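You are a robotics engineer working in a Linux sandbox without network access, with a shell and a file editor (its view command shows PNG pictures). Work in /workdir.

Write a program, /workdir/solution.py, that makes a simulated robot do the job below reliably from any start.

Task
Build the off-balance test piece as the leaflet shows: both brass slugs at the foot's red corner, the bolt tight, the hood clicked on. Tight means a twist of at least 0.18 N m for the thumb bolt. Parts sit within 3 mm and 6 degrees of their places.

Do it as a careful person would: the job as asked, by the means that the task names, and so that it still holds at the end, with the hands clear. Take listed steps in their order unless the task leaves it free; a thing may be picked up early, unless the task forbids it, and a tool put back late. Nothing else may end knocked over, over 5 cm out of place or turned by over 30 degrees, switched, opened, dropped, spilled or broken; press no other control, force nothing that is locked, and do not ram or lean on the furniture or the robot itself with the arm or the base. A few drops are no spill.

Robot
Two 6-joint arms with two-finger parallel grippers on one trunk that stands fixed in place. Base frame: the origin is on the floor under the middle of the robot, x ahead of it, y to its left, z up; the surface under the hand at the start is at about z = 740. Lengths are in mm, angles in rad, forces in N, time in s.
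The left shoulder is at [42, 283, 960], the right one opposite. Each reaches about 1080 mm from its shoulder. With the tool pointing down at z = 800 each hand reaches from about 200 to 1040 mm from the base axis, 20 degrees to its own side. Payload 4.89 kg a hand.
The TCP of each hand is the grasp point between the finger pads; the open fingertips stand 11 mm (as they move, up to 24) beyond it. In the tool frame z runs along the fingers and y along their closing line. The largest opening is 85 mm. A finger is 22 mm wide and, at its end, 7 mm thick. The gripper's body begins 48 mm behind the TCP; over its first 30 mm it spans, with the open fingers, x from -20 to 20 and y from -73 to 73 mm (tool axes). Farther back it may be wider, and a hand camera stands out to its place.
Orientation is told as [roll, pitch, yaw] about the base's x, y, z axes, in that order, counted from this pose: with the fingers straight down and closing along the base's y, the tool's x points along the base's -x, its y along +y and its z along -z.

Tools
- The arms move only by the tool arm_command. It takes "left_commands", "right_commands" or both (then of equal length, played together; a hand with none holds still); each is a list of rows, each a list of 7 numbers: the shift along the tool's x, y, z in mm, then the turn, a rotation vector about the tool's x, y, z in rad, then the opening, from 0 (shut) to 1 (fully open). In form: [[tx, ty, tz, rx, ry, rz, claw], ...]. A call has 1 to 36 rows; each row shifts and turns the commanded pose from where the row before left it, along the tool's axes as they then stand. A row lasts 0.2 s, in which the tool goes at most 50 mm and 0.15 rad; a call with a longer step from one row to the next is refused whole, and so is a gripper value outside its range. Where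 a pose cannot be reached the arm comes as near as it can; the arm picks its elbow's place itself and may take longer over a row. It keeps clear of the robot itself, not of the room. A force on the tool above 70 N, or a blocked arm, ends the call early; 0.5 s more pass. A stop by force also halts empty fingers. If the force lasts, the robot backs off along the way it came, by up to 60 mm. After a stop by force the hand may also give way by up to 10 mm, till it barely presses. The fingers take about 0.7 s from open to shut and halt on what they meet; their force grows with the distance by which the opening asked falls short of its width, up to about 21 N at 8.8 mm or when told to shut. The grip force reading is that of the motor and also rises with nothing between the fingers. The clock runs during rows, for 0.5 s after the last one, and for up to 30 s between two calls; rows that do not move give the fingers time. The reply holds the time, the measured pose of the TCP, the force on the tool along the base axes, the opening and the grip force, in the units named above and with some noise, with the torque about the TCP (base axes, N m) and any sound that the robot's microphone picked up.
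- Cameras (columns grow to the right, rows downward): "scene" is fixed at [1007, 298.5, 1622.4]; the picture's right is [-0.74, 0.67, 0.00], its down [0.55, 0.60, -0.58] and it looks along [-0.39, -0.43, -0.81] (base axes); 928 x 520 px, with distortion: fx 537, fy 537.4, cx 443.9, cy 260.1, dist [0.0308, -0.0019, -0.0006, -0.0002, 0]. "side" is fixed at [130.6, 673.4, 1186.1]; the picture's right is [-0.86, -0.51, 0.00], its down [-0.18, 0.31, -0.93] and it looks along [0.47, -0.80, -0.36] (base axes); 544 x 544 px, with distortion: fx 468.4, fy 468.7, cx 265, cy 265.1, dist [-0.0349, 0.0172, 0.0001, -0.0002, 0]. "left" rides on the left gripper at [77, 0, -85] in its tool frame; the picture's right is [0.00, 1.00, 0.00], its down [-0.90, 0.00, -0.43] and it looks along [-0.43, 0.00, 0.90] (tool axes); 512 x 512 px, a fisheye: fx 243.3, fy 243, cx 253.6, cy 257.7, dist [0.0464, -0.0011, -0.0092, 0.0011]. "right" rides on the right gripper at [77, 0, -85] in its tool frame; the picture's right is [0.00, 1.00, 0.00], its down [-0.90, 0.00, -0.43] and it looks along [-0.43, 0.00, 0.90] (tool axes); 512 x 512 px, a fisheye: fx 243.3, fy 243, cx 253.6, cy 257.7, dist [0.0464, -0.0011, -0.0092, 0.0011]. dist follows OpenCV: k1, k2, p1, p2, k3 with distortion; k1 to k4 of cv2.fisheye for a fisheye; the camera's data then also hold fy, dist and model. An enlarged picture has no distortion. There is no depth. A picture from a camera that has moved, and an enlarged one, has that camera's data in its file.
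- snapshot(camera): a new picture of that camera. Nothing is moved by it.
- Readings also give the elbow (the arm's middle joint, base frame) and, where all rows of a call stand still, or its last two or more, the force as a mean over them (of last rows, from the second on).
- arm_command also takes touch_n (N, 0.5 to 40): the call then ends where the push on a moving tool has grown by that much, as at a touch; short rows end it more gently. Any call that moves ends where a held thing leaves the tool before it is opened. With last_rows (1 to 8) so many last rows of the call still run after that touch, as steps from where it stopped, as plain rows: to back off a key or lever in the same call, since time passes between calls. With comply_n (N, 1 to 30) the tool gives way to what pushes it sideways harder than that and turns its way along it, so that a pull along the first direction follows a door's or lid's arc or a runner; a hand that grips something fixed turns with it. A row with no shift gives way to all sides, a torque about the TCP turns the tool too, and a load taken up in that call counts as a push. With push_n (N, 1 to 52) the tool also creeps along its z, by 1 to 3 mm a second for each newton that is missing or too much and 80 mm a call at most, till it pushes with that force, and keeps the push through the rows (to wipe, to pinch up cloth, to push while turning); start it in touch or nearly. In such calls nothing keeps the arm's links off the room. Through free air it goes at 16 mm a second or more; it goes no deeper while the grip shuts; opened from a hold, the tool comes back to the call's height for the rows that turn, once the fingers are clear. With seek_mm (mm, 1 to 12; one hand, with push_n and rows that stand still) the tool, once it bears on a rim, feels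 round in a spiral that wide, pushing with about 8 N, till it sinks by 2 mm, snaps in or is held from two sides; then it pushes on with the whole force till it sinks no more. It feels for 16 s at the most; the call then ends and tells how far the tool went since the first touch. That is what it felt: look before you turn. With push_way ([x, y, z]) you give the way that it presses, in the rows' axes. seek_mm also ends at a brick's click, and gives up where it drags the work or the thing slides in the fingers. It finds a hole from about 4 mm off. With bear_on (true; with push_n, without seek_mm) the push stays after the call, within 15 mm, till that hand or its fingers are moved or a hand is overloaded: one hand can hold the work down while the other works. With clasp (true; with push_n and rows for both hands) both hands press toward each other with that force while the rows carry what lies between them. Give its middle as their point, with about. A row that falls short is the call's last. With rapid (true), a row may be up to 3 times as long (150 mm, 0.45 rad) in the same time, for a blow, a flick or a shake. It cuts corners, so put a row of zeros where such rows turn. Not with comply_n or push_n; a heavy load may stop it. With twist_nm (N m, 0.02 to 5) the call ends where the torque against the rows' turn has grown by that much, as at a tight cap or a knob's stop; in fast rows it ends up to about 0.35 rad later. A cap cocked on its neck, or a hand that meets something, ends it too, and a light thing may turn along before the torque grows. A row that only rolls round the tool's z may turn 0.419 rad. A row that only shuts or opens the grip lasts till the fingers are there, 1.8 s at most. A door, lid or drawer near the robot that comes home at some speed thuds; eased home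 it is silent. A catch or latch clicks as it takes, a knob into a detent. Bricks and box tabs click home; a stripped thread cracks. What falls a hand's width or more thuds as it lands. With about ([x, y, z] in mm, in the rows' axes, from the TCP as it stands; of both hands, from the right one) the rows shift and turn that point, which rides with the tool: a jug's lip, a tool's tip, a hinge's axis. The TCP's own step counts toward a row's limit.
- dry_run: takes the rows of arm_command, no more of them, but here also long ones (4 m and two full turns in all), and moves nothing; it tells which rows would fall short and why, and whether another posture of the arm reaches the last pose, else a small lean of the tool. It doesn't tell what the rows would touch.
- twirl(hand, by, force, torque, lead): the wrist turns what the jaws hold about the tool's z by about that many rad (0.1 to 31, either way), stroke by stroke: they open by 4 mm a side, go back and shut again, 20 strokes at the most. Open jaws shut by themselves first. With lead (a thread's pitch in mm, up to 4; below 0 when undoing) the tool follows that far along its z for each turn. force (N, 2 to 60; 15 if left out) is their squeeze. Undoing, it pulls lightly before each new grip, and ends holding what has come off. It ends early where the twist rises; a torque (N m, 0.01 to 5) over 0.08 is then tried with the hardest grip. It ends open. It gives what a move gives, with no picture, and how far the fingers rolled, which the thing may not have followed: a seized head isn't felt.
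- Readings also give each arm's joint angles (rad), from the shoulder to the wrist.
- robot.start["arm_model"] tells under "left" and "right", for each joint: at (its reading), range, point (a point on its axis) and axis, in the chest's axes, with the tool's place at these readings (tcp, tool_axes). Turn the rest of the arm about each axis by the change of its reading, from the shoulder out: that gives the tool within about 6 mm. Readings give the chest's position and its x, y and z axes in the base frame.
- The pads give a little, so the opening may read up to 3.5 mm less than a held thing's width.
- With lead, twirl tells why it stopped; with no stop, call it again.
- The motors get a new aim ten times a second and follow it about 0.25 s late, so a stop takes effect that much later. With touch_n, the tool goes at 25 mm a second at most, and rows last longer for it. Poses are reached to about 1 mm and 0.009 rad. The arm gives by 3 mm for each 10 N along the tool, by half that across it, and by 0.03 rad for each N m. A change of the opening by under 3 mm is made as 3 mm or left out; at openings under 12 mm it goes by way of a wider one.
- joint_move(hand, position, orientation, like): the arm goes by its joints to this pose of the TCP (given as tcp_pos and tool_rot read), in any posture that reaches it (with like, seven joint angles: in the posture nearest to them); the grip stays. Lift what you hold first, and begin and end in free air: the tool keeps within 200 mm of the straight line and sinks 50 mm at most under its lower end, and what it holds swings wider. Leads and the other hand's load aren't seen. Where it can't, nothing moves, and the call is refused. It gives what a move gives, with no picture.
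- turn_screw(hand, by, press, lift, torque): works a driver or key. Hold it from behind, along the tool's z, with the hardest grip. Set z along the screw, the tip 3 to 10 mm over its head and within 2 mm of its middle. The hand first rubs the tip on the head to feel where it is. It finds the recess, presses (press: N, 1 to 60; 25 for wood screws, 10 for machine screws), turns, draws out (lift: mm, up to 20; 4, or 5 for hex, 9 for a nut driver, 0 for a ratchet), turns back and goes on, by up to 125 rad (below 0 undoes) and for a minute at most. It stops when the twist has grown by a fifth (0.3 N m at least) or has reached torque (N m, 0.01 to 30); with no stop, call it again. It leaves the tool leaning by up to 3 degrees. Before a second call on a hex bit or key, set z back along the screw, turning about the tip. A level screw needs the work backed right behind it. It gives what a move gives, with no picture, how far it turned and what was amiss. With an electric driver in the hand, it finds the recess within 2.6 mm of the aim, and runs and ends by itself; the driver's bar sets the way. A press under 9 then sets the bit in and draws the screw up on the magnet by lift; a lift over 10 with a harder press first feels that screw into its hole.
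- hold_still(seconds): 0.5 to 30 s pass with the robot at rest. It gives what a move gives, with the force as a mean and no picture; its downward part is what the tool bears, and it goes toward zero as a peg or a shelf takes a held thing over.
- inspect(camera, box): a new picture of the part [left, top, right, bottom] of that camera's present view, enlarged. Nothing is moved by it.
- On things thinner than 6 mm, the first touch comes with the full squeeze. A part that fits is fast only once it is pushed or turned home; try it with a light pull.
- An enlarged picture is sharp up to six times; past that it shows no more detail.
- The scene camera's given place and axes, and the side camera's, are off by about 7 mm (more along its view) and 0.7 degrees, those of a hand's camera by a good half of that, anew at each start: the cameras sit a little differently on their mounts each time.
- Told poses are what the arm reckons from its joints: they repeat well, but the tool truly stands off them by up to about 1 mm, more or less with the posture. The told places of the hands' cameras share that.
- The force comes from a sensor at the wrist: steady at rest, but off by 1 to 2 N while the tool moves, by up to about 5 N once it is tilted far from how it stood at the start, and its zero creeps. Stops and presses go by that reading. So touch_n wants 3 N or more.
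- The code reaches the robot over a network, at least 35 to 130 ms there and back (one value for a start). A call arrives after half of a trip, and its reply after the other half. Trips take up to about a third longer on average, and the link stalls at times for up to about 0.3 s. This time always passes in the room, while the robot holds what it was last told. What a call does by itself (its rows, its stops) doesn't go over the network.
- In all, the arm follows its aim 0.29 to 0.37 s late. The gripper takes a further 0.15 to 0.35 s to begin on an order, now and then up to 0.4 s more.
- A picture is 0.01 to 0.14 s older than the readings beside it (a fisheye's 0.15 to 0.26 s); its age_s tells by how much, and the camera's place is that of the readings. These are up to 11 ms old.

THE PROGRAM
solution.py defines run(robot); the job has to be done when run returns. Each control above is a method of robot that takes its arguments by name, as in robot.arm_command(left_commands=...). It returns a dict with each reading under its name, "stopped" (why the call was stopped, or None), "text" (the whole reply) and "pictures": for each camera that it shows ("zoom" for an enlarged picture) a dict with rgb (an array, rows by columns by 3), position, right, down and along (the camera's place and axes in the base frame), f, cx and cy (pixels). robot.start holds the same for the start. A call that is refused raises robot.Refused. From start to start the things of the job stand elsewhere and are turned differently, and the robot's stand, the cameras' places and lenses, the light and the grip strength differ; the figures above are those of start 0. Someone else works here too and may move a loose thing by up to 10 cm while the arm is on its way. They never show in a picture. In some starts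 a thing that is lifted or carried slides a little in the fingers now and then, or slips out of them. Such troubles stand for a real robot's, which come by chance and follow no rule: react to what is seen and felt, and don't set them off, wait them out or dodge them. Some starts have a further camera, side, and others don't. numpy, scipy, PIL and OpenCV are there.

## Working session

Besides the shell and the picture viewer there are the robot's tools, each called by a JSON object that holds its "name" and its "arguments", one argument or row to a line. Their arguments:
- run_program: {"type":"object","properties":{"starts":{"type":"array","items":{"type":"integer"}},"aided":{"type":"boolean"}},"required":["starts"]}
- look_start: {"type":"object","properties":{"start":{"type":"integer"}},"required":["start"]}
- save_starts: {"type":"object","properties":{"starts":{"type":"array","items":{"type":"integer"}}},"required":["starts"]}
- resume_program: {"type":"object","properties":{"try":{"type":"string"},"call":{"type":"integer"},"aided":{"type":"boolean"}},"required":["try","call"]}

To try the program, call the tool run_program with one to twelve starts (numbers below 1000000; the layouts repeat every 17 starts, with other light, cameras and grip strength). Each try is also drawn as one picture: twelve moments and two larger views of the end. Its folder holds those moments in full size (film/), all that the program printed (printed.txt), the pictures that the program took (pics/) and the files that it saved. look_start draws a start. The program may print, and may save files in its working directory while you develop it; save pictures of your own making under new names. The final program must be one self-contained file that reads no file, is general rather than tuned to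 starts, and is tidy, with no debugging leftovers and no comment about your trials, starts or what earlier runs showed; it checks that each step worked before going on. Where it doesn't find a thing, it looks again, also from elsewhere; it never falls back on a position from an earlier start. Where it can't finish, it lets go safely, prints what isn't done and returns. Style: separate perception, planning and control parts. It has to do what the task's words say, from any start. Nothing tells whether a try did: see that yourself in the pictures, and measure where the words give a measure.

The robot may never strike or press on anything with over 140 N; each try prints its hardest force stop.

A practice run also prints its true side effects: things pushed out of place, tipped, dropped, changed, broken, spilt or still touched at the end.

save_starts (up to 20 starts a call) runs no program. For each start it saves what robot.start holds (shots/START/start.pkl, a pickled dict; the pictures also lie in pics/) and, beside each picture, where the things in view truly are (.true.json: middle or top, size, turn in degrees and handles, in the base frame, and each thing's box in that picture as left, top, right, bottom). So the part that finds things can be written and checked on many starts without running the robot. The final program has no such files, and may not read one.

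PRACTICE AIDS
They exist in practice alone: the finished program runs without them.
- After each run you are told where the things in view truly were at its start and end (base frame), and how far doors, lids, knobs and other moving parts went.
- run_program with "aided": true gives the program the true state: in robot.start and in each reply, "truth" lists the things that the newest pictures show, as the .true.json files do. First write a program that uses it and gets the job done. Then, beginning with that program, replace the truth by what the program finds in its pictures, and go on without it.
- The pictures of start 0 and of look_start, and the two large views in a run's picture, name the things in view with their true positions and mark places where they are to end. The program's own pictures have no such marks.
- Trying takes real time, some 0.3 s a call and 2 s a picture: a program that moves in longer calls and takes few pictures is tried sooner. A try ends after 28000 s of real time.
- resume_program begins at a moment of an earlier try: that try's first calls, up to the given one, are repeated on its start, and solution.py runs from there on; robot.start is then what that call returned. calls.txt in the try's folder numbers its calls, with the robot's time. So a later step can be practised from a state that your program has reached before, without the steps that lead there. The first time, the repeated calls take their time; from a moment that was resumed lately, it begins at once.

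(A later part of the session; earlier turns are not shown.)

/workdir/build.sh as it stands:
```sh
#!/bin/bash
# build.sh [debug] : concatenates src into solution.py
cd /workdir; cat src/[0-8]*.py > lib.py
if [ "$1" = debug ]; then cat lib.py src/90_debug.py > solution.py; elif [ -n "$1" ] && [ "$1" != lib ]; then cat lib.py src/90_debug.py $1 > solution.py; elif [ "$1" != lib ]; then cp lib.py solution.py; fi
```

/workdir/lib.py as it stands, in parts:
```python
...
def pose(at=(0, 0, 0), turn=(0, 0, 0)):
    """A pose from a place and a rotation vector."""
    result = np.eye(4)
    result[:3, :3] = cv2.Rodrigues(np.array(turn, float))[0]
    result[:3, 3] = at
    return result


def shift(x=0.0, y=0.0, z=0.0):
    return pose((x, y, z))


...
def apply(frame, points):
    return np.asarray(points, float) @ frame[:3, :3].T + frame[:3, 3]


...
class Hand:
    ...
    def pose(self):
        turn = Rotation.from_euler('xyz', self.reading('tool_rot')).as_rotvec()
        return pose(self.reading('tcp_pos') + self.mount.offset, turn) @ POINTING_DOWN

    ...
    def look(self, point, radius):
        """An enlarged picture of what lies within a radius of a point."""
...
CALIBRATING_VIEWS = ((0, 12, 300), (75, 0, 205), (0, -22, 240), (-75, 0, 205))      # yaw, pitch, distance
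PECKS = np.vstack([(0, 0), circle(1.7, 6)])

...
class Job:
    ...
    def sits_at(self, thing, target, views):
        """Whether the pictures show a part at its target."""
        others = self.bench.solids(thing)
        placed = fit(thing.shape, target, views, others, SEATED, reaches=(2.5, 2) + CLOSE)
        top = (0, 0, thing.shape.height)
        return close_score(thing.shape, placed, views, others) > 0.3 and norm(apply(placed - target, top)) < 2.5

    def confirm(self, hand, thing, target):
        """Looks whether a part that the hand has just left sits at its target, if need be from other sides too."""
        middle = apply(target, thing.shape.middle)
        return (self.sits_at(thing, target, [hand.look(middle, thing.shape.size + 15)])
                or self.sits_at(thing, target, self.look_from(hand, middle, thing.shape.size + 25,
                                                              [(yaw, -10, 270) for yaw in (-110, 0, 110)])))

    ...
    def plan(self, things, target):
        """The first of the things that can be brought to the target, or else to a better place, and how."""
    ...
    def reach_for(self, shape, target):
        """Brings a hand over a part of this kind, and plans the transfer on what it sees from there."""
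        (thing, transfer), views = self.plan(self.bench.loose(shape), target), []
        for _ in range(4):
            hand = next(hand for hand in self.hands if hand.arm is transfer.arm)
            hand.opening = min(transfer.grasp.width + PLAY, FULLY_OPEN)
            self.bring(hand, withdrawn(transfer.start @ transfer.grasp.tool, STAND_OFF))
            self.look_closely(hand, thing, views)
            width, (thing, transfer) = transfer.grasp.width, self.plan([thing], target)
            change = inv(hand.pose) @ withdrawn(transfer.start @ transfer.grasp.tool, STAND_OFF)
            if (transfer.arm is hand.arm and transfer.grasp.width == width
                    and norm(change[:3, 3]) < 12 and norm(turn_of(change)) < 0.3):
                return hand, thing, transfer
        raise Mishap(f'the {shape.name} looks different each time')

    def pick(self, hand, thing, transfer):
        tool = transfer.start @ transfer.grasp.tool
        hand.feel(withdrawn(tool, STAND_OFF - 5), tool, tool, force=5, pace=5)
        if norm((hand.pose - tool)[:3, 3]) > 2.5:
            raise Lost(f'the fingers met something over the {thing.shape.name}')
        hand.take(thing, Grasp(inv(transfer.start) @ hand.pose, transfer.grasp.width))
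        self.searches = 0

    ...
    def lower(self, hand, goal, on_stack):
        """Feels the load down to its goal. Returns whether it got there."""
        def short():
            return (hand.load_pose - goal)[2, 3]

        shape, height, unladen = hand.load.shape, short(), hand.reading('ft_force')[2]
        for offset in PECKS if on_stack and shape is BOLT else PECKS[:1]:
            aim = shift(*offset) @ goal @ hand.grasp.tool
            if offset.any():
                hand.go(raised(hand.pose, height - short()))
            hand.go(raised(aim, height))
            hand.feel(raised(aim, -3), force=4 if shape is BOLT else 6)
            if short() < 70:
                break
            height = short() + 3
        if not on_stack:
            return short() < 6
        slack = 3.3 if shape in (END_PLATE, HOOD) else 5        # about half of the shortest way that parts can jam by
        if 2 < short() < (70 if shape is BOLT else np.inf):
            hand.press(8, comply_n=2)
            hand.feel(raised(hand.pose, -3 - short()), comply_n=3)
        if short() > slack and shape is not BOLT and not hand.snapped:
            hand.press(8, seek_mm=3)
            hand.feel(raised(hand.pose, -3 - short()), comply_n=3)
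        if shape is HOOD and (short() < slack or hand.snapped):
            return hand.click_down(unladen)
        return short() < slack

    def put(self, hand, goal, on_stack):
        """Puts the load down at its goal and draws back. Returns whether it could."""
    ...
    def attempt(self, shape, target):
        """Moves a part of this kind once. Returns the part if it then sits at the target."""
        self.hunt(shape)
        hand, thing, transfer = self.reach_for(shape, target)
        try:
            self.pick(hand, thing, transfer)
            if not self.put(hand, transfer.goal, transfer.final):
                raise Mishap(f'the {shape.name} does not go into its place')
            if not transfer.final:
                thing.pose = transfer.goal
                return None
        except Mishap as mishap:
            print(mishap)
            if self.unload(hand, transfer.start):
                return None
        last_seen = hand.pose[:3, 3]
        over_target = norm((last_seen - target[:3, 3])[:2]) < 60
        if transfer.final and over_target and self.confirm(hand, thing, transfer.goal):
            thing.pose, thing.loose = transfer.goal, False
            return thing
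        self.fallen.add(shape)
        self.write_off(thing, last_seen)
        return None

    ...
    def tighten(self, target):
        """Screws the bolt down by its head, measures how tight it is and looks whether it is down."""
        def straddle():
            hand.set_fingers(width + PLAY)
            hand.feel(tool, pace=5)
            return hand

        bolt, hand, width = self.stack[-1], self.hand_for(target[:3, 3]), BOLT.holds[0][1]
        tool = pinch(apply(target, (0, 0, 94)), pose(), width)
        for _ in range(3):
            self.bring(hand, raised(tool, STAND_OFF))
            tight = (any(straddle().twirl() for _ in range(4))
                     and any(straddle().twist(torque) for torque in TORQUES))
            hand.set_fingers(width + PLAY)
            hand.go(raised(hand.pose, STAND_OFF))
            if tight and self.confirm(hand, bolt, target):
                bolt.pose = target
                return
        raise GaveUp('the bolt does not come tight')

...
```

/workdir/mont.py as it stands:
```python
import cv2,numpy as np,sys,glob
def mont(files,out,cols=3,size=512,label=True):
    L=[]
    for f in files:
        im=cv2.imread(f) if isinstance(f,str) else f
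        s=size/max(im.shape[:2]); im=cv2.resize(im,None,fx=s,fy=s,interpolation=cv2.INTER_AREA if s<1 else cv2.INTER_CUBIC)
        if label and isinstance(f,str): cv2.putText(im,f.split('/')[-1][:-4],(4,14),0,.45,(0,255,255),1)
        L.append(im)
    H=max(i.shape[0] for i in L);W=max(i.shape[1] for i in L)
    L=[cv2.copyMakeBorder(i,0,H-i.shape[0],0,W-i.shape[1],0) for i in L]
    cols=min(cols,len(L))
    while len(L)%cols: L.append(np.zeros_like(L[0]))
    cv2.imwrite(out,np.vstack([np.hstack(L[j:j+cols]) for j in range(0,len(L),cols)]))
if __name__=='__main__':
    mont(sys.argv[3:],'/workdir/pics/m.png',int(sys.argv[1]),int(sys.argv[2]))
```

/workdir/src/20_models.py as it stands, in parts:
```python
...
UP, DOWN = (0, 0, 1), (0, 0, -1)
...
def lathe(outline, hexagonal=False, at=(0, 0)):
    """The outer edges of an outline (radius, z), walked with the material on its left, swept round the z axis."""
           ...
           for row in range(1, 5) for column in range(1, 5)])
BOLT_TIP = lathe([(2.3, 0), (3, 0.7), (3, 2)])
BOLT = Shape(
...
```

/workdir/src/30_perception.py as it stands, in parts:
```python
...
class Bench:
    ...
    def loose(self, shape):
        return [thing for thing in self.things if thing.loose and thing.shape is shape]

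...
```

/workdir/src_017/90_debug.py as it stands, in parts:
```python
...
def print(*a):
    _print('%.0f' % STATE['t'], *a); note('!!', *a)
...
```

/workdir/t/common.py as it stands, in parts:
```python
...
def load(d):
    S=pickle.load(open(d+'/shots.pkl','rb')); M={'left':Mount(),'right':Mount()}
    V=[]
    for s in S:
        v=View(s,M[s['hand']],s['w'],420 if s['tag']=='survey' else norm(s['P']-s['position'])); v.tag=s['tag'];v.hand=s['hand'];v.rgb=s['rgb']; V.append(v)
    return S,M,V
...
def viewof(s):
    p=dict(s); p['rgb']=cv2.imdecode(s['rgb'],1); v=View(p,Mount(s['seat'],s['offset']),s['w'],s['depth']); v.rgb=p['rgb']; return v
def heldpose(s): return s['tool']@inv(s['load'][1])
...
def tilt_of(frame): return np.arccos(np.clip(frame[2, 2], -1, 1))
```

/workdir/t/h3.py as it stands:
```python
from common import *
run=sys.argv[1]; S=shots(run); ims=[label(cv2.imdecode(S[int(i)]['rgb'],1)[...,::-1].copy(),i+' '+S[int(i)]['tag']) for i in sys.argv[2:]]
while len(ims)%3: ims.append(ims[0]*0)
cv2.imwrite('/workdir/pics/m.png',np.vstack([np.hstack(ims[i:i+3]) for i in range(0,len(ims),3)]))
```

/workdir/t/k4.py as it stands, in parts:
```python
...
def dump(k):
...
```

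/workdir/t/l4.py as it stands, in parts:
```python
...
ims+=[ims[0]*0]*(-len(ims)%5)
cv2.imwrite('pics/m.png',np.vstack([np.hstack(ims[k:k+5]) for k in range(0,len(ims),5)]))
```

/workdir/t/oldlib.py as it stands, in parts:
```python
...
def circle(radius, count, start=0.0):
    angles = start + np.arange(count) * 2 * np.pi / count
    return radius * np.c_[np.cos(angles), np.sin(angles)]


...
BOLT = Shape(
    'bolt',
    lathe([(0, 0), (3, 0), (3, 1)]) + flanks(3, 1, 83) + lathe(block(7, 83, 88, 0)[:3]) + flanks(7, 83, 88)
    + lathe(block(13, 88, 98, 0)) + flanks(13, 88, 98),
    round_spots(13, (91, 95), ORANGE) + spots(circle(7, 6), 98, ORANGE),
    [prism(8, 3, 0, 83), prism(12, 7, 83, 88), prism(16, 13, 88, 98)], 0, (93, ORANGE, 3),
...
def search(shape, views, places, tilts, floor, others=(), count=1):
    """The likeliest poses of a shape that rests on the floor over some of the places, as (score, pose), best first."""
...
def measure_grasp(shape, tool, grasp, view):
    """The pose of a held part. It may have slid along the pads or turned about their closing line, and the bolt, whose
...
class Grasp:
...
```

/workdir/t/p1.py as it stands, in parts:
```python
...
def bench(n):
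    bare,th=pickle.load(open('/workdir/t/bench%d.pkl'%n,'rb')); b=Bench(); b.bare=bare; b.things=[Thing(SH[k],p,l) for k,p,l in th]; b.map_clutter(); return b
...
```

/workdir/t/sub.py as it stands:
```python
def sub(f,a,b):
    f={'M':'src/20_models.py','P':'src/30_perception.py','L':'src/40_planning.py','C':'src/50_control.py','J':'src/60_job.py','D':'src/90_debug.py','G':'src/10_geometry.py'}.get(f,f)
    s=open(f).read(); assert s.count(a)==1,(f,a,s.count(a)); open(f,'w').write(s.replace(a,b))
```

```bash
cd /workdir && for r in 014_start34 014_start41 015_start56 017_start73 017_start76 017_start78 015_start62 014_start43; do echo "== $r"; awk '/STEP bolt/{f=1} f&&/INHAND/{buf=""} f{buf=buf"\n"$0} f&&/SITS/{print buf; exit}' runs/$r/log.txt | cut -c1-170; done
```

```text
== 014_start34

 707.0 INHAND bolt [-0.3  0.2  0.  -0.1 -0.2  0.1] edges 0.24
 707.0 GOAL [0.6 0.5 0.  0.  0.  0.9]
 708.8     r 3  [635.2  39.9 976.3] F [0.5, -1.5, 1.7] Tz 0.15 w 25.7  
 711.3     r 36 {'touch_n': 4} [635.1  40.1 960.8] F [1.3, -1.0, 2.6] Tz 0.19 w 25.7 row 9 (right TOUCH 
 712.7     r 3  [635.1  40.  963.7] F [1.0, -1.0, 1.6] Tz 0.16 w 25.7  
 714.1     r 3  [637.1  41.1 963.7] F [0.4, -1.0, 1.5] Tz 0.1 w 25.7  
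 715.6     r 34 {'touch_n': 4} [636.9  41.1 960.8] F [1.8, -1.1, 2.9] Tz 0.23 w 25.7 row 4 (right TOUCH 
 717.0     r 3  [636.9  40.9 964. ] F [0.9, -1.2, 1.5] Tz 0.13 w 25.7  
 718.4     r 3  [636.3  42.  963.6] F [0.4, -1.5, 1.4] Tz 0.14 w 25.7  
 719.9     r 34 {'touch_n': 4} [636.3  42.  960.8] F [1.9, -1.4, 3.7] Tz 0.24 w 25.7 row 4 (right TOUCH 
 721.3     r 3  [636.3  41.9 963.9] F [0.7, -0.9, 1.4] Tz 0.12 w 25.7  
 722.7     r 3  [634.   42.1 963.7] F [1.2, -1.2, 1.1] Tz 0.19 w 25.7  
 724.2     r 34 {'touch_n': 4} [633.9  41.9 960.6] F [1.2, -1.0, 2.9] Tz 0.14 w 25.7 row 4 (right TOUCH 
 725.6     r 3  [633.9  41.9 963.8] F [1.1, -0.6, 1.7] Tz 0.13 w 25.7  
 727.0     r 3  [633.2  40.9 963.4] F [0.8, -0.9, 1.7] Tz 0.13 w 25.7  
 728.5     r 34 {'touch_n': 4} [633.4  40.8 960.8] F [0.5, -1.9, 3.0] Tz 0.2 w 25.7 row 4 (right TOUCH 
 729.9     r 3  [633.6  41.  963.7] F [0.9, -1.3, 1.4] Tz 0.15 w 25.7  
 731.3     r 3  [634.2  39.  963.6] F [0.7, -0.4, 1.8] Tz 0.08 w 25.7  
 739.1     r 34 {'touch_n': 4} [634.6  38.8 882.7] F [1.5, -0.4, 2.8] Tz 0.17 w 25.7 row 34 (right TOUCH 
 739.1 LOWER True [-0.6 -2.1 -0.2 -0.2  0.1  0.2]
 740.5     r 1  [634.6  38.7 882.7] F [0.7, -1.3, 2.2] Tz 0.15 w 39.1  
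 741.9     r 3  [633.5  38.6 928.1] F [0.9, -1.4, 1.5] Tz 0.16 w 39.7  
 741.9   shot 75 confirm
 741.9 SITS True bolt 0.53 [ 53.  98. 100.] [-0.  -0.3 -0.2 -0.3  0.2  0. ]
== 014_start41

 405.1 INHAND bolt [-0.5 -0.9  2.2  0.3 -0.3 -0.3] edges 0.64
 405.1 GOAL [ 0.2 -1.1 -0.  -0.   0.   0.2]
 406.8     r 3  [ 632.8 -104.2  975.6] F [-2.6, 1.6, -0.4] Tz -0.14 w 25.6  
 409.1     r 36 {'touch_n': 4} [ 632.5 -104.4  962.9] F [-2.2, 0.8, 1.2] Tz -0.08 w 25.6 row 8 (right TOUCH 
 410.5     r 3  [ 632.8 -104.5  965.9] F [-1.7, 1.1, -0.8] Tz -0.1 w 25.6  
 411.9     r 3  [ 633.4 -104.9  965.8] F [-1.8, 1.3, -1.3] Tz -0.13 w 25.6  
 413.2     r 34 {'touch_n': 4} [ 633.8 -104.5  963.1] F [-1.6, 1.5, 1.2] Tz -0.1 w 25.6 row 4 (right TOUCH 
 414.7     r 3  [ 633.8 -104.5  966.2] F [-2.0, 1.3, -0.7] Tz -0.12 w 25.6  
 416.1     r 3  [ 632.9 -102.5  965.9] F [-1.6, 1.4, -0.6] Tz -0.11 w 25.6  
 417.4     r 34 {'touch_n': 4} [ 632.9 -102.6  963. ] F [-2.1, 1.1, 1.2] Tz -0.09 w 25.6 row 4 (right TOUCH 
 418.8     r 3  [ 632.7 -102.7  966. ] F [-1.8, 0.6, -0.4] Tz -0.05 w 25.6  
 420.2     r 3  [ 631.5 -103.1  966.1] F [-2.0, 1.4, -0.3] Tz -0.12 w 25.6  
 421.6     r 34 {'touch_n': 4} [ 631.4 -102.9  962.8] F [-2.1, 1.6, 0.9] Tz -0.15 w 25.6 row 4 (right TOUCH 
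 423.0     r 3  [ 631.4 -103.1  965.9] F [-2.0, 1.6, -0.6] Tz -0.14 w 25.6  
 424.4     r 3  [ 630.5 -104.4  965.5] F [-2.0, 1.7, -0.5] Tz -0.14 w 25.6  
 429.1     r 34 {'touch_n': 4} [ 631.1 -103.9  921. ] F [-1.9, 1.5, -1.1] Tz -0.13 w 25.6 row 21 (right TOUCH 
 430.6     r 3 {'push_n': 8, 'comply_n': 2} [ 631.  -104.1  911.1] F [-1.7, 1.4, -0.7] Tz -0.1 w 25.6  
 434.2     r 12 {'touch_n': 6, 'comply_n': 3} [ 631.  -104.1  885. ] F [-1.4, 1.8, 0.6] Tz -0.13 w 25.6 row 12 (right TOUCH 
 434.2 LOWER True [-1.6  0.5  0.1  0.1  0.2 -0. ]
 435.6     r 1  [ 631.  -104.1  885. ] F [-1.8, 1.6, -0.3] Tz -0.12 w 39.2  
 437.2     r 4  [ 630.7 -104.8  929.3] F [-2.1, 1.5, -0.6] Tz -0.15 w 39.2  
 437.2   shot 54 confirm
 437.2 SITS True bolt 0.47 [ 47.  98. 100.] [-0.5 -0.1 -0.3 -0.1  0.6 -0.2]
== 015_start56

 422.6 INHAND bolt [-2.  -2.1  2.9  0.9  0.  -0.8] edges 0.63
 422.6 GOAL [-0.1  0.3 -0.   0.   0.  -1. ]
 422.6 INJECT [-0.1 -2. ] -2.4
 424.5     r 3  [682.1 -12.9 975.8] F [-0.3, -1.2, -0.7] Tz 0.04 w 25.5  
 426.7     r 36 {'touch_n': 4} [682.1 -12.8 961.6] F [-0.8, -1.3, 0.3] Tz 0.02 w 25.5 row 8 (right TOUCH 
 428.0     r 3  [682.2 -12.9 964.9] F [-0.8, -1.5, -1.0] Tz 0.03 w 25.5  
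 429.3     r 3  [684.5 -12.9 964.8] F [-0.7, -1.2, -0.8] Tz 0.02 w 25.5  
 430.6     r 34 {'touch_n': 4} [684.4 -13.1 961.6] F [-0.4, -1.4, -0.2] Tz 0.05 w 25.5 row 3 (right TOUCH 
 431.9     r 3  [684.6 -12.9 964.7] F [-0.4, -1.5, -1.3] Tz 0.06 w 25.5  
 433.2     r 3  [682.  -12.8 964.4] F [0.0, -1.1, -0.8] Tz 0.07 w 25.5  
 440.8     r 34 {'touch_n': 4} [684.  -10.4 883.5] F [-0.7, -0.6, 0.0] Tz 0.05 w 25.5 row 34 (right TOUCH 
 440.8 LOWER True [1.9 2.9 0.  0.  0.  0.2]
 442.1     r 1  [684.  -10.4 883.5] F [-0.5, -1.4, -0.1] Tz 0.05 w 39.6  
 443.6     r 4  [684.8 -12.1 928.1] F [-0.7, -1.7, -0.6] Tz 0.04 w 39.6  
 443.6   shot 54 confirm
 443.6 SITS True bolt 0.48 [ 48.  98. 100.] [-0.3 -0.2 -0.2 -0.4  0.2 -0.1]
== 017_start73

 765.1 INHAND bolt [-1.4 -3.8  3.   1.6 -0.2 -1.6] edges 0.71
 765.1 GOAL [ 1.2 -0.6 -0.   0.   0.  -0.2]
 767.4     r 3  [684.2 -12.7 977.7] F [1.0, -1.6, -1.7] Tz 0.21 w 26.0  
 775.4     r 36 {'touch_n': 4} [685.5 -12.2 891.3] F [0.3, -0.4, -1.9] Tz 0.21 w 26.0  
 777.0     r 3 {'touch_n': 4} [685.4 -12.1 885. ] F [0.2, -0.3, -0.7] Tz 0.21 w 26.0 row 3 (right TOUCH 
 777.0 LOWER True [ 0.6  0.1  0.  -0.2  0.  -0. ]
 778.3     r 1  [685.4 -13.  884.9] F [0.2, -1.8, -1.2] Tz 0.17 w 39.2  
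 779.8     r 4  [685.8 -14.1 930.1] F [0.5, -1.7, -2.0] Tz 0.17 w 39.2  
 779.8   shot 99 confirm
 779.8 SITS True bolt 0.50 [ 50.  98. 100.] [-0.2 -0.4 -0.3 -0.4  0.3 -0.1]
== 017_start76

 546.3 INHAND bolt [ 0.3  3.6 -0.3 -1.5  0.3  1.5] edges 0.68
 546.3 GOAL [ 0.4  0.4  0.   0.   0.  -0.5]
 548.5     r 3  [586.2  -7.4 977.8] F [1.1, 0.0, -1.0] Tz 0.12 w 25.6  
 550.8     r 36 {'touch_n': 4} [586.6  -7.1 963.9] F [1.6, 0.3, 0.3] Tz 0.16 w 25.6 row 8 (right TOUCH 
 552.1     r 3  [586.7  -7.2 966.8] F [1.2, 0.3, -0.7] Tz 0.11 w 25.6  
 553.5     r 3  [588.   -6.6 966.7] F [0.7, 0.3, -0.8] Tz 0.07 w 25.6  
 554.8     r 34 {'touch_n': 4} [587.8  -6.5 964. ] F [0.9, 0.1, 0.5] Tz 0.09 w 25.6 row 4 (right TOUCH 
 556.2     r 3  [587.8  -6.5 967. ] F [0.8, 0.0, -0.6] Tz 0.11 w 25.6  
 557.5     r 3  [587.1  -5.4 966.9] F [1.7, 0.7, -0.5] Tz 0.13 w 25.6  
 558.9     r 35 {'touch_n': 4} [587.3  -5.5 963.8] F [1.3, 0.4, 0.3] Tz 0.11 w 25.6 row 4 (right TOUCH 
 560.3     r 3  [587.3  -5.4 966.7] F [0.9, 0.4, -0.2] Tz 0.07 w 25.6  
 561.6     r 3  [585.2  -5.5 966.7] F [0.8, 0.0, -0.6] Tz 0.09 w 25.6  
 569.1     r 34 {'touch_n': 4} [585.4  -5.  885.5] F [1.4, 0.1, 0.5] Tz 0.05 w 25.6 row 34 (right TOUCH 
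 569.1 LOWER True [-0.8  2.   0.8  0.1 -0.  -0.2]
 570.5     r 1  [585.6  -4.3 885.5] F [0.5, 0.6, 0.2] Tz 0.05 w 39.2  
 572.2     r 4  [583.7  -3.3 930.3] F [1.2, 0.8, -0.1] Tz 0.06 w 39.2  
 572.2   shot 73 confirm
 572.2 SITS True bolt 0.52 [ 52.  98. 100.] [-0.3 -0.5  0.1 -0.3  0.4 -0.1]
== 017_start78

 813.6 INHAND bolt [-1.8  0.3  4.9 -0.1 -2.   0.1] edges 0.65
 813.6 GOAL [ 1.4  0.9  0.  -0.   0.  -0.6]
 815.6     r 3  [ 679.4 -152.9  973.9] F [1.0, 0.8, -0.7] Tz -0.05 w 25.9  
 817.9     r 36 {'touch_n': 4} [ 679.6 -153.1  959.7] F [1.0, 0.6, 0.8] Tz -0.04 w 25.9 row 9 (right TOUCH 
 819.2     r 3  [ 679.6 -153.   962.7] F [0.6, 0.9, -0.5] Tz -0.06 w 25.9  
 820.5     r 3  [ 682.2 -152.5  962.3] F [0.8, 0.3, -0.5] Tz 0.0 w 25.9  
 828.0     r 34 {'touch_n': 4} [ 681.  -153.3  881.8] F [0.2, 0.7, 0.1] Tz -0.04 w 25.9 row 34 (right TOUCH 
 828.0 LOWER True [ 1.2 -1.   1.  -0.3 -0.   0.3]
 829.3     r 1  [ 681.7 -153.6  881.8] F [0.6, 0.8, 0.2] Tz -0.05 w 38.9  
 830.6     r 3  [ 681.6 -153.2  927. ] F [0.8, 0.9, -0.7] Tz -0.08 w 38.9  
 830.6   shot 88 confirm
 830.6 SITS True bolt 0.44 [ 44.  98. 100.] [-0.1 -0.1  0.3  0.1  0.3  0. ]
== 015_start62

 552.8 INHAND bolt [-4.6 -0.2  5.5  0.1  0.3 -0.1] edges 0.69
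 552.8 GOAL [1.6 0.6 0.  0.  0.  0.1]
 554.8     r 3  [630.5 -13.8 975.5] F [1.4, 1.6, -0.7] Tz 0.05 w 25.6  
 560.5     r 36 {'touch_n': 4} [631.4 -13.4 917.3] F [2.1, 2.6, -0.3] Tz 0.06 w 25.6 row 26 (right TOUCH 
 561.9     r 3 {'push_n': 8, 'comply_n': 2} [631.3 -13.4 908.1] F [2.3, 2.4, 1.0] Tz 0.07 w 25.6  
 565.2     r 12 {'touch_n': 6, 'comply_n': 3} [631.6 -13.5 882. ] F [1.9, 3.1, 2.1] Tz 0.06 w 25.6 row 12 (right TOUCH 
 565.2 LOWER True [ 1.6  0.7 -0.5  0.1 -0.2  0.1]
 566.8     r 1  [631.6 -13.5 882. ] F [1.6, 2.1, 0.3] Tz 0.03 w 39.2  
 568.1     r 3  [631.  -13.9 926.8] F [2.1, 2.0, -0.1] Tz 0.06 w 39.2  
 568.1   shot 67 confirm
 568.1 SITS True bolt 0.47 [ 47.  98. 100.] [ 0.1 -0.4  0.3 -0.2  0.2  0.1]
== 014_start43

 474.9 INHAND bolt [-0.1 -0.2  0.1  0.1 -0.1 -0.1] edges 0.63
 474.9 GOAL [-0.4  0.  -0.  -0.   0.  -0.5]
 476.4     r 3  [ 630.7 -102.6  977.5] F [-1.1, -4.9, -1.0] Tz 0.35 w 25.5  
 484.4     r 36 {'touch_n': 4} [ 630.7 -102.6  886. ] F [-0.9, -4.6, -0.9] Tz 0.32 w 25.5  
 485.6     r 3 {'touch_n': 4} [ 631.  -103.3  884.1] F [-0.2, -5.6, 0.3] Tz 0.35 w 25.5 row 3 (right TOUCH 
 485.6 LOWER True [ 0.7 -0.2  0.8  0.1 -0.1 -0. ]
 486.9     r 1  [ 630.3 -102.4  884. ] F [-0.5, -5.1, -0.5] Tz 0.36 w 39.2  
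 488.5     r 4  [ 629.9 -102.9  929. ] F [-0.5, -4.4, -1.4] Tz 0.3 w 39.2  
 488.5   shot 60 confirm
 488.5 SITS True bolt 0.48 [ 48.  98. 100.] [-0.4 -0.2  0.1 -0.2  0.5 -0.2]
```

```bash
cd /workdir && export OMP_NUM_THREADS=1 && cat > t/l6.py <<'E'
from common import *
import oldlib,re
B=pickle.load(open('t/bolts.pkl','rb')); out=[]
num=lambda t:np.array(re.search(r'\[([^\]]*)\]',t).group(1).split(),float)
for s in B[int(sys.argv[1])::2]:
    n=heldpose(s)
    if tilt_of(n)>.15 or s['run']=='80': continue
    for d in glob.glob('runs/01[3457]_start'+s['run']):
        L=open(d+'/log.txt').read().split('\n'); k=[j for j,l in enumerate(L) if 'shot %d hover'%s['i'] in l and abs(float(l.split()[0])-s['t'])<.2]
        if k: break
    L=L[k[0]:]; e=next(j for j,l in enumerate(L) if 'LOWER' in l or '!!' in l); L=L[:e+1]
    if 'LOWER True' not in L[-1]: print('skip',s['run']); continue
    inj=[num(l) for l in L if 'INJECT' in l]
    aim=num(L[-2])[:2]-num(L[-1])[:2]-(inj[0] if inj else 0)
    v=viewof(s); g=Grasp(s['load'][1],s['load'][2])
    o=oldlib.measure_grasp(oldlib.BOLT,s['tool'],g,v); p=measure_grasp(BOLT,s['tool'],g,v)
    c=(v.eye-n[:3,3])[:2]; c/=norm(c); A=np.array([c,(-c[1],c[0])])
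    # the goal was upright: rotating the tool about the tip keeps new-old
    for j,l in enumerate(L):
        if "'touch_n': 4}" in l and "'touch_n': 4}" not in L[j-1]:
            hit=num(l)[2]>num(L[-2])[2]+65; at=(num(l) if hit else (num(L[j-1])+num(l))/2)[:2]-aim
            out.append((s['run'],hit,*A@at,*A@(at+(p-o)[:2,3]),*A@(at+(n-o)[:2,3])*(1 if s['first'] else np.nan)))
pickle.dump(out,open('t/l6_%s.pkl'%sys.argv[1],'wb'))
E
(python3 t/l6.py 0 & python3 t/l6.py 1; wait); cat > t/l7.py <<'E'
from common import *
R=sum([pickle.load(open('t/l6_%d.pkl'%k,'rb')) for k in (0,1)],[]); ims=[]
for c,name in ((2,'old'),(4,'new'),(6,'nominal')):
    im=np.full((600,600,3),255,np.uint8)
    for r in (1,2,3,4): cv2.circle(im,(300,300),r*50,(200,200,200),1)
    for r in R:
        if np.isfinite(r[c]): u=(int(300+50*r[c]),int(300-50*r[c+1])); cv2.circle(im,u,4,(0,0,255) if r[1] else (0,160,0),-1); cv2.putText(im,r[0],(u[0]+4,u[1]),0,.35,(0,0,0))
    cv2.putText(im,name,(5,25),0,.8,(0,0,0)); ims.append(im)
cv2.imwrite('pics/m.png',np.hstack(ims))
E
python3 t/l7.py
```

```text
skip 34
skip 48
skip 48
skip 62
skip 48
skip 57
skip 62
```

View /workdir/pics/m.png

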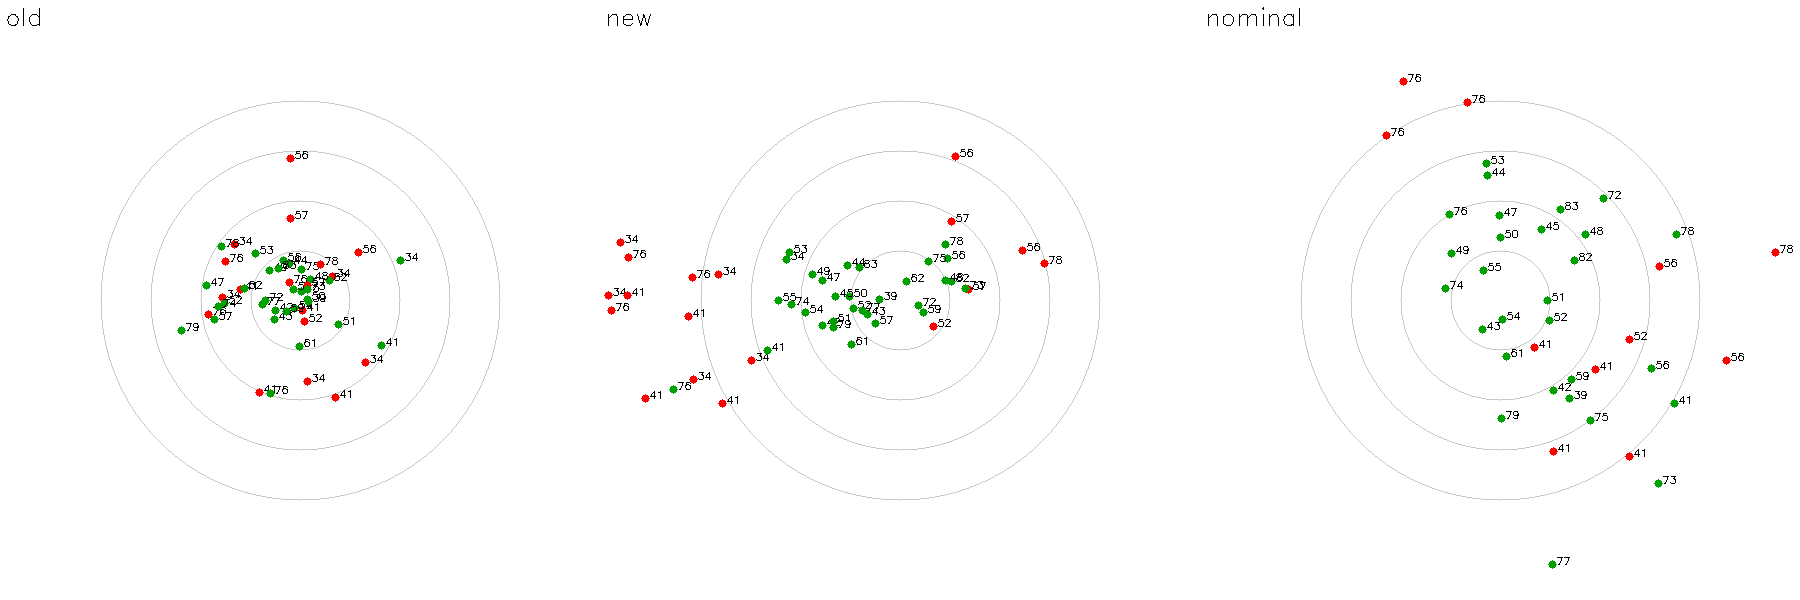

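```bash
cd /workdir && export OMP_NUM_THREADS=1 && PYTHONPATH=$PYTHONPATH:t python3 - <<'E'
from sub import sub
sub('M',"BOLT_TIP = lathe([(2.3, 0), (3, 0.7), (3, 2)])","BOLT_TIP = lathe([(0, 0), (3, 0), (3, 1)])")
sub('J',"PECKS = np.vstack([(0, 0), circle(1.7, 6)])",
"PECKS = ((0, 0), (2.5, 0), (-2.5, 0), (0, 2), (0, -2), (5, 0), (-5, 0), (7.5, 0), (-7.5, 0))    # along, across the view")
sub('J',"""        for offset in PECKS if on_stack and shape is BOLT else PECKS[:1]:
            aim = shift(*offset) @ goal @ hand.grasp.tool
            if offset.any():
""","""        sideways = (goal @ hand.grasp.tool)[:3, 1]
        for along, across in PECKS if on_stack and shape is BOLT else PECKS[:1]:
            aim = pose(along * np.cross(sideways, UP) + across * sideways) @ goal @ hand.grasp.tool
            if along or across:
""")
sub('J','''    def confirm(self, hand, thing, target):
        """Looks whether a part that the hand has just left sits at its target, if need be from other sides too."""
        middle = apply(target, thing.shape.middle)
        return (self.sits_at(thing, target, [hand.look(middle, thing.shape.size + 15)])
''','''    def confirm(self, hand, thing, target, felt):
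        """Looks whether a part sits at its target. One picture may do if the hand has just felt it home."""
        middle = apply(target, thing.shape.middle)
        return (felt and self.sits_at(thing, target, [hand.look(middle, thing.shape.size + 15)])
''')
sub('J','''        hand, thing, transfer = self.reach_for(shape, target)
        try:
            self.pick(hand, thing, transfer)
            if not self.put(hand, transfer.goal, transfer.final):
''','''        (hand, thing, transfer), felt = self.reach_for(shape, target), False
        try:
            self.pick(hand, thing, transfer)
            if not (felt := self.put(hand, transfer.goal, transfer.final)):
''')
sub('J',"self.confirm(hand, thing, transfer.goal):","self.confirm(hand, thing, transfer.goal, felt):")
sub('J',"self.confirm(hand, bolt, target):","self.confirm(hand, bolt, target, True):")
sub('J','''        (thing, transfer), views = self.plan(self.bench.loose(shape), target), []
''','''        things = self.bench.loose(shape)
        in_the_way = [thing for thing in things if norm((thing.middle - self.stack[0].middle)[:2]) < 45]
        (thing, transfer), views = self.plan(in_the_way or things, target), []
''')
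E
./build.sh lib; (python3 t/l6.py 0 & python3 t/l6.py 1; wait) >/dev/null; python3 t/l7.py; cp pics/m.png pics/m2.png; python3 t/h3.py 017_start81 41 42 43 44; grep -n "PLAN\|!!\|STOCK\|REFINE\|TRUE" runs/017_start81/log.txt | cut -c1-200 | sed -n 1,60p; cat t/p3.py
```

```text
51:  92.6 STOCK missing [] alu[629 149 761]0 alu[499 113 756]0 gre[580 150 761]0 gre[495  25 756]0 bra[439   1 756]0 bra[746  81 756]0 bol[ 652 -303  749]84 end[ 560 -219  750]0 kee[691  -3 749]0 hoo[
54:  92.6 PLAN aluminium slug [498.6 113.3 756. ] left final w 14 tilts 0 0 q7 [-55.1  -0.7]
57: 126.3 REFINE aluminium slug 0.54 [-0.   0.2 -0.  -0.  -0.   1.5] tilt 0.0
58: 126.3 TRUE [498.6 113.4 756. ] [([498.0, 114.0, 756.0], 177.0, 0), ([630.0, 150.0, 761.0], -90.0, 0)]
59: 126.3 PLAN aluminium slug [498.6 113.4 756. ] left final w 14 tilts 0 0 q7 [-53.6  -0.7]
65: 135.1 !! injected drop of the aluminium slug
84: 172.5 STOCK missing [] alu[564  40 747]90 alu[630 150 761]0 gre[580 150 761]0 gre[495  25 756]0 bra[440   1 756]0 bra[746  81 756]0 bol[ 652 -303  749]84 end[ 560 -218  750]0 kee[691  -3 749]0 hoo
85: 172.5 PLAN aluminium slug [630.2 149.6 761. ] left final w 14 tilts 0 0 q7 [13.7 -0.7]
88: 189.2 REFINE aluminium slug 0.58 [-0.3  0.3 -0.  -0.   0.   0.3] tilt 0.0
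89: 189.2 TRUE [629.9 149.9 761. ] [([564.0, 40.0, 747.0], 108.0, 90), ([630.0, 150.0, 761.0], -90.0, 0)]
90: 189.2 PLAN aluminium slug [629.9 149.9 761. ] left final w 14 tilts 0 0 q7 [13.9 -0.7]
96: 198.8 !! injected drop of the aluminium slug
115: 236.8 STOCK missing [] alu[ 596 -199  747]90 alu[564  40 747]90 gre[580 150 761]0 gre[495  26 756]0 bra[440   1 756]0 bra[746  81 756]0 bol[ 652 -303  749]84 end[ 559 -218  750]0 kee[691  -3 749]
116: 236.8 PLAN aluminium slug [563.6  40.  747.2] left table [470. 120. 740.] w 14 tilts 45 45 q7 [ 25.1 -10.7]
119: 259.3 REFINE aluminium slug 0.84 [ 0.2 -0.1 -0.  -0.   0.  -0.3] tilt 90.0
120: 259.3 TRUE [563.8  39.8 747.2] [([564.0, 40.0, 747.0], 108.0, 90), ([596.0, -202.0, 747.0], 54.0, 90)]
121: 259.3 PLAN aluminium slug [563.8  39.8 747.2] left table [470. 120. 740.] w 14 tilts 45 45 q7 [ 24.9 -10.7]
133: 280.6 PLAN aluminium slug [470. 120. 756.] left final w 14 tilts 0 0 q7 [-9.1 -0.7]
136: 284.0 REFINE aluminium slug 0.56 [-2.3  1.  -0.  -0.  -0.  -1.7] tilt 0.0
137: 284.0 TRUE [467.7 121.  756. ] [([468.0, 121.0, 756.0], 136.0, 0), ([596.0, -202.0, 747.0], 54.0, 90)]
138: 284.0 PLAN aluminium slug [467.7 121.  756. ] left final w 14 tilts 0 0 q7 [-10.8  -0.7]
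153: 300.2 PLAN aluminium slug [ 596.5 -199.1  747.2] right table [ 448.  -213.9  747.2] w 32.0 tilts 0 0 q7 [44.7 17.4]
157: 313.5 REFINE aluminium slug 0.77 [-1.  -3.3 -0.  -0.  -0.  -0.9] tilt 90.0
158: 313.5 TRUE [ 595.6 -202.2  747.2] [([608.0, -42.0, 776.0], 138.0, 0), ([596.0, -202.0, 747.0], 54.0, 90)]
159: 313.5 !! there is no way to take hold of the aluminium slug
167: 335.2 STOCK missing [] alu[ 595 -202  747]90 gre[580 150 761]0 gre[496  25 756]0 bra[441   1 756]0 bra[746  81 756]0 bol[ 652 -302  749]84 end[ 560 -219  750]0 kee[691  -3 749]0 hoo[ 508 -351  75
168: 335.2 !! there is no way to take hold of the aluminium slug
201: 403.9 STOCK missing [] alu[ 597 -200  747]90 gre[580 150 761]0 gre[494  25 756]0 bra[439   1 756]0 bra[746  81 756]0 bol[ 652 -303  749]84 end[ 559 -219  750]0 kee[691  -3 749]0 hoo[ 509 -352  75
202: 403.9 PLAN aluminium slug [ 597.4 -199.7  747.2] right table [ 448.  -213.9  747.2] w 32.0 tilts 0 0 q7 [43.9 17.4]
205: 437.8 REFINE aluminium slug 0.74 [-1.9 -2.3 -0.   0.   0.  -0.1] tilt 90.0
206: 437.8 TRUE [ 595.5 -202.1  747.2] [([608.0, -42.0, 776.0], 138.0, 0), ([596.0, -202.0, 747.0], 54.0, 90)]
207: 437.8 !! there is no way to take hold of the aluminium slug
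215: 459.1 STOCK missing ['aluminium slug'] gre[580 149 761]0 gre[495  26 756]0 bra[439   2 756]0 bra[746  81 756]0 bol[ 651 -301  749]84 end[ 559 -219  750]0 kee[691  -3 749]0 hoo[ 509 -352  754]0 ca
248: 524.1 STOCK missing ['aluminium slug'] gre[580 150 761]0 gre[495  25 756]0 bra[440   0 756]0 bra[746  80 756]0 bol[ 652 -303  749]84 end[ 560 -219  750]0 kee[691  -3 749]0 hoo[ 509 -352  754]0 ca
256: 570.9 STOCK missing ['aluminium slug'] gre[580 150 761]0 gre[496  25 756]0 bra[441   1 756]0 bra[746  80 756]0 bol[ 651 -302  749]84 end[ 560 -219  750]0 kee[691  -4 749]0 hoo[ 508 -351  754]0 ca
289: 635.7 STOCK missing ['aluminium slug'] gre[580 150 761]0 gre[495  25 756]0 bra[440   1 756]0 bra[746  81 756]0 bol[ 652 -302  749]84 end[ 559 -219  750]0 kee[691  -3 749]0 hoo[ 508 -352  754]0 ca
290: 635.7 !! Stopped: the aluminium slug is not to be found.
292: 669.6 !! Not done: second aluminium slug in the foot, brass slug in the foot, carrier, first green slug in the carrier, second green slug in the carrier, brass slug in the carrier, keeper, sleeve
from p1 import *
rng=np.random.default_rng(int(sys.argv[1])); import collections; C=collections.Counter()
for trial in range(int(sys.argv[2])):
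    n=rng.integers(18,35); b=bench(n); foot=b.things[1]; k=rng.integers(len(SEQ))
    for sh,at in SEQ[:k]:
        th=b.loose(sh)[0]; th.pose=foot.pose@shift(*at); th.loose=False
    sh,at=SEQ[k]; th=b.loose(sh)[0]; tilt=83.5 if sh is BOLT else rng.choice([90,180]) if sh.folds and sh is not SLEEVE else 90
    turn=spin(rng.uniform(0,7))@lean(tilt*DEG)@spin(30*DEG+60*DEG*rng.integers(6)); sky=b.skyline(th)
    for _ in range(500):
        at0=foot.middle[:2]+rng.uniform(0,1)*(th.middle-foot.middle)[:2]+rng.normal(0,40,2)
        p=b.floor().settle(sh,turn,at0[None])[0]; pts=apply(p,np.vstack([sh.corners,(sh.corners+sh.middle)/2,sh.middle])); u=sky.grown(2).under(pts)
        if np.ptp(u)<.1 and u.max()<753: break
    th.pose=p; tools={a:shift(450,550*a.outward,1050)@POINTING_DOWN for a in ARMS}; t0=time.time(); m0=th.middle
    r=carry(b,th,foot.pose@shift(*at),tools); ok='*' not in r.split('>')[-1] and 'NONE' not in r
    C[sh.name[:3],tilt,r.count('>')+1 if ok else 'FAIL']+=1
    if not ok or trial<12: print(n,sh.name,tilt,m0,r,'%.1f'%(time.time()-t0))
print(sorted(C.items(),key=str))
```

View /workdir/pics/m2.png

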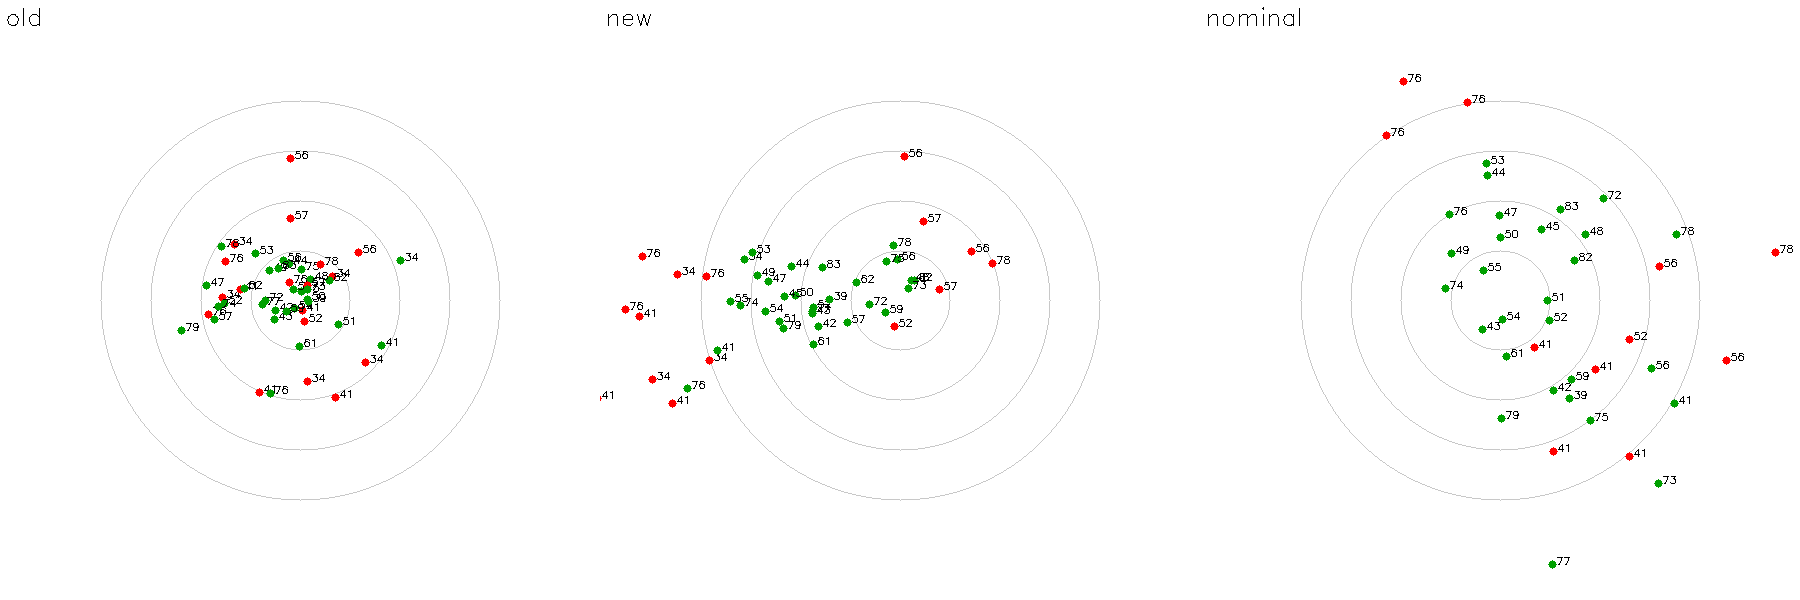

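View /workdir/pics/m.png

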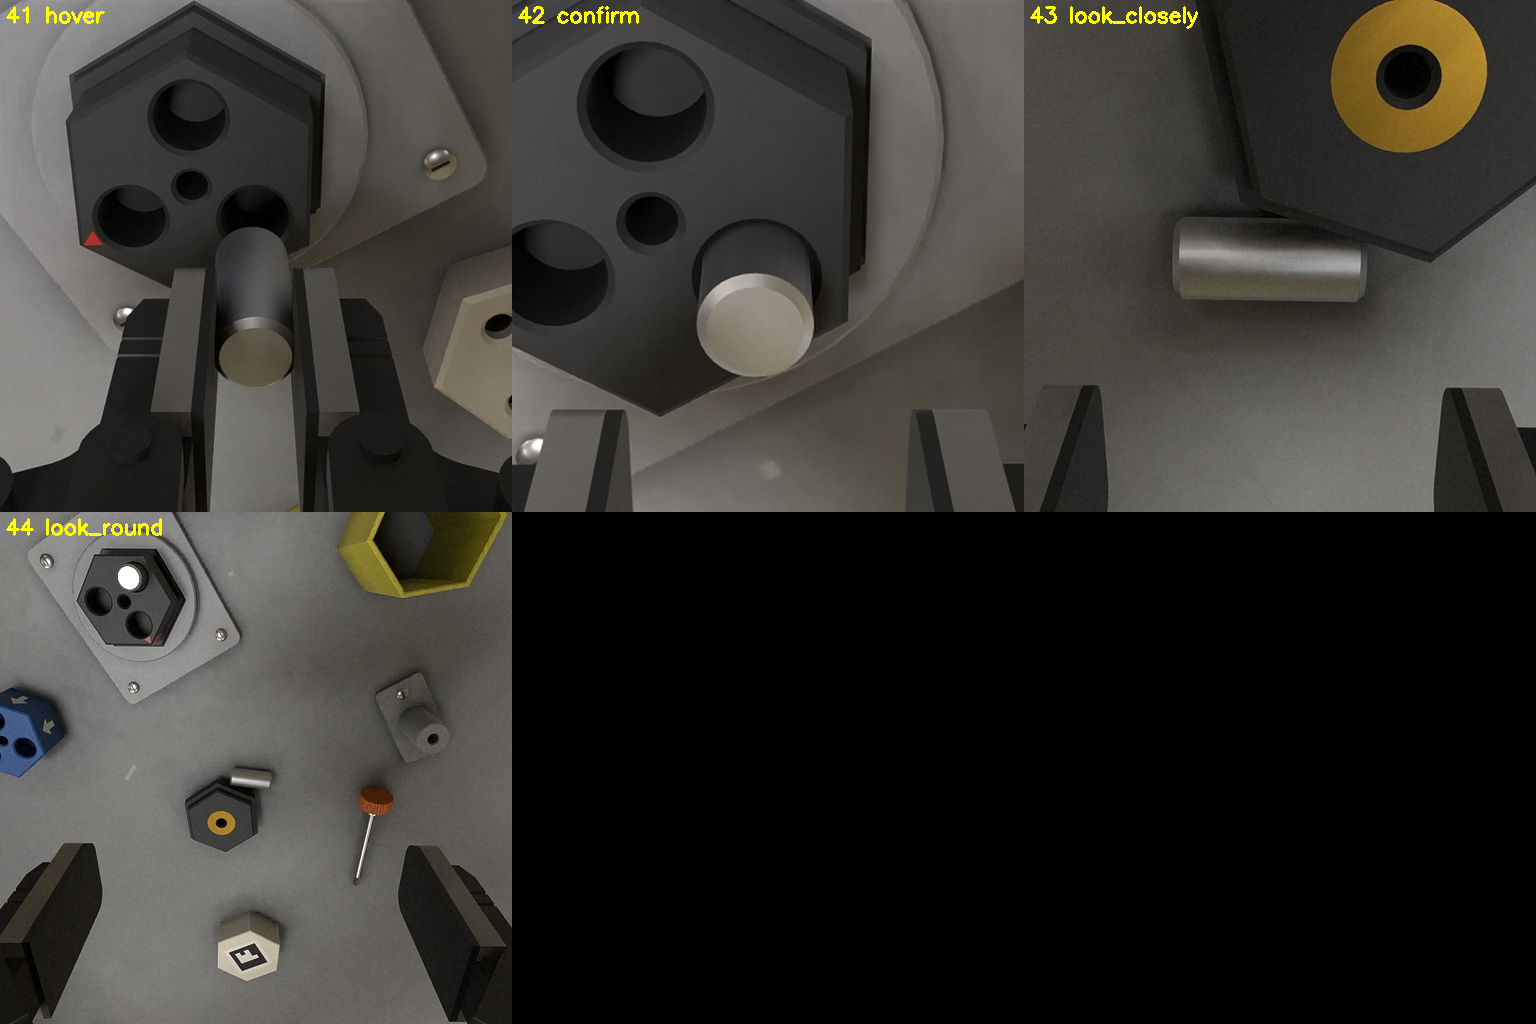

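```bash
cd /workdir && export OMP_NUM_THREADS=1 && PYTHONPATH=$PYTHONPATH:t python3 - <<'E'
from sub import sub
sub('M',"BOLT_TIP = lathe([(0, 0), (3, 0), (3, 1)])","BOLT_TIP = lathe([(2, 0), (3, 1.2), (3, 2)])")
E
./build.sh lib; (python3 t/l6.py 0 & python3 t/l6.py 1; wait) >/dev/null; python3 t/l7.py; cat t/p1.py
```

```text
from common import *
SH={s.name:s for s in PARTS+FIXTURES+(FOOT,)}
ST=pickle.load(open('/workdir/shots/1/start.pkl','rb')); ARMS=[Arm(s,ST) for s in ('left','right')]
def bench(n):
    bare,th=pickle.load(open('/workdir/t/bench%d.pkl'%n,'rb')); b=Bench(); b.bare=bare; b.things=[Thing(SH[k],p,l) for k,p,l in th]; b.map_clutter(); return b
SEQ=[(ALUMINIUM,(*POCKETS[1],14)),(ALUMINIUM,(*POCKETS[2],14)),(BRASS,(*POCKETS[0],14)),(CARRIER,(0,0,32)),(PLASTIC,(*POCKETS[1],50.6)),(PLASTIC,(*POCKETS[2],50.6)),(BRASS,(*POCKETS[0],50.6)),(KEEPER,(0,0,68.6)),(SLEEVE,(0,0,12)),(END_PLATE,(0,0,88.4)),(BOLT,(0,0,31)),(HOOD,(0,0,102.5))]
def desc(m):
    a,b=m.start@m.grasp.tool,m.goal@m.grasp.tool
    return '%s%s%.0f/%.0f(%.0f/%.0f)'%(m.arm.side[0],'' if m.final else '*w%.0f '%m.grasp.width,180-tilt_of(a)/DEG,180-tilt_of(b)/DEG,*(m.arm.solve(np.array([a,b]))[1]/DEG))
def carry(b,th,tg,tools):
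    out=[]
    for k in range(4):
        P=Planner(b,th,tools); m=P.to_target(tg) or P.to_table(tg)
        if m is None: out.append('NONE'); break
        out.append(desc(m)); th.pose=m.goal
        tools.update({a:shift(450,550*a.outward,1050)@POINTING_DOWN for a in ARMS}); tools[m.arm]=m.goal@m.grasp.tool
        if m.final: break
    return '>'.join(out)
if __name__=='__main__':
  for n in range(18,35):
    b=bench(n); foot=b.things[1]; out=[]; t0=time.time(); tools={a:shift(450,550*a.outward,1050)@POINTING_DOWN for a in ARMS}
    for sh,at in SEQ:
        th=b.loose(sh)[0]; tg=foot.pose@shift(*at)
        out.append(sh.name[:3]+':'+carry(b,th,tg,tools)); th.pose=tg; th.loose=False
    print(n,'%.1f'%(time.time()-t0),' '.join(out))
```

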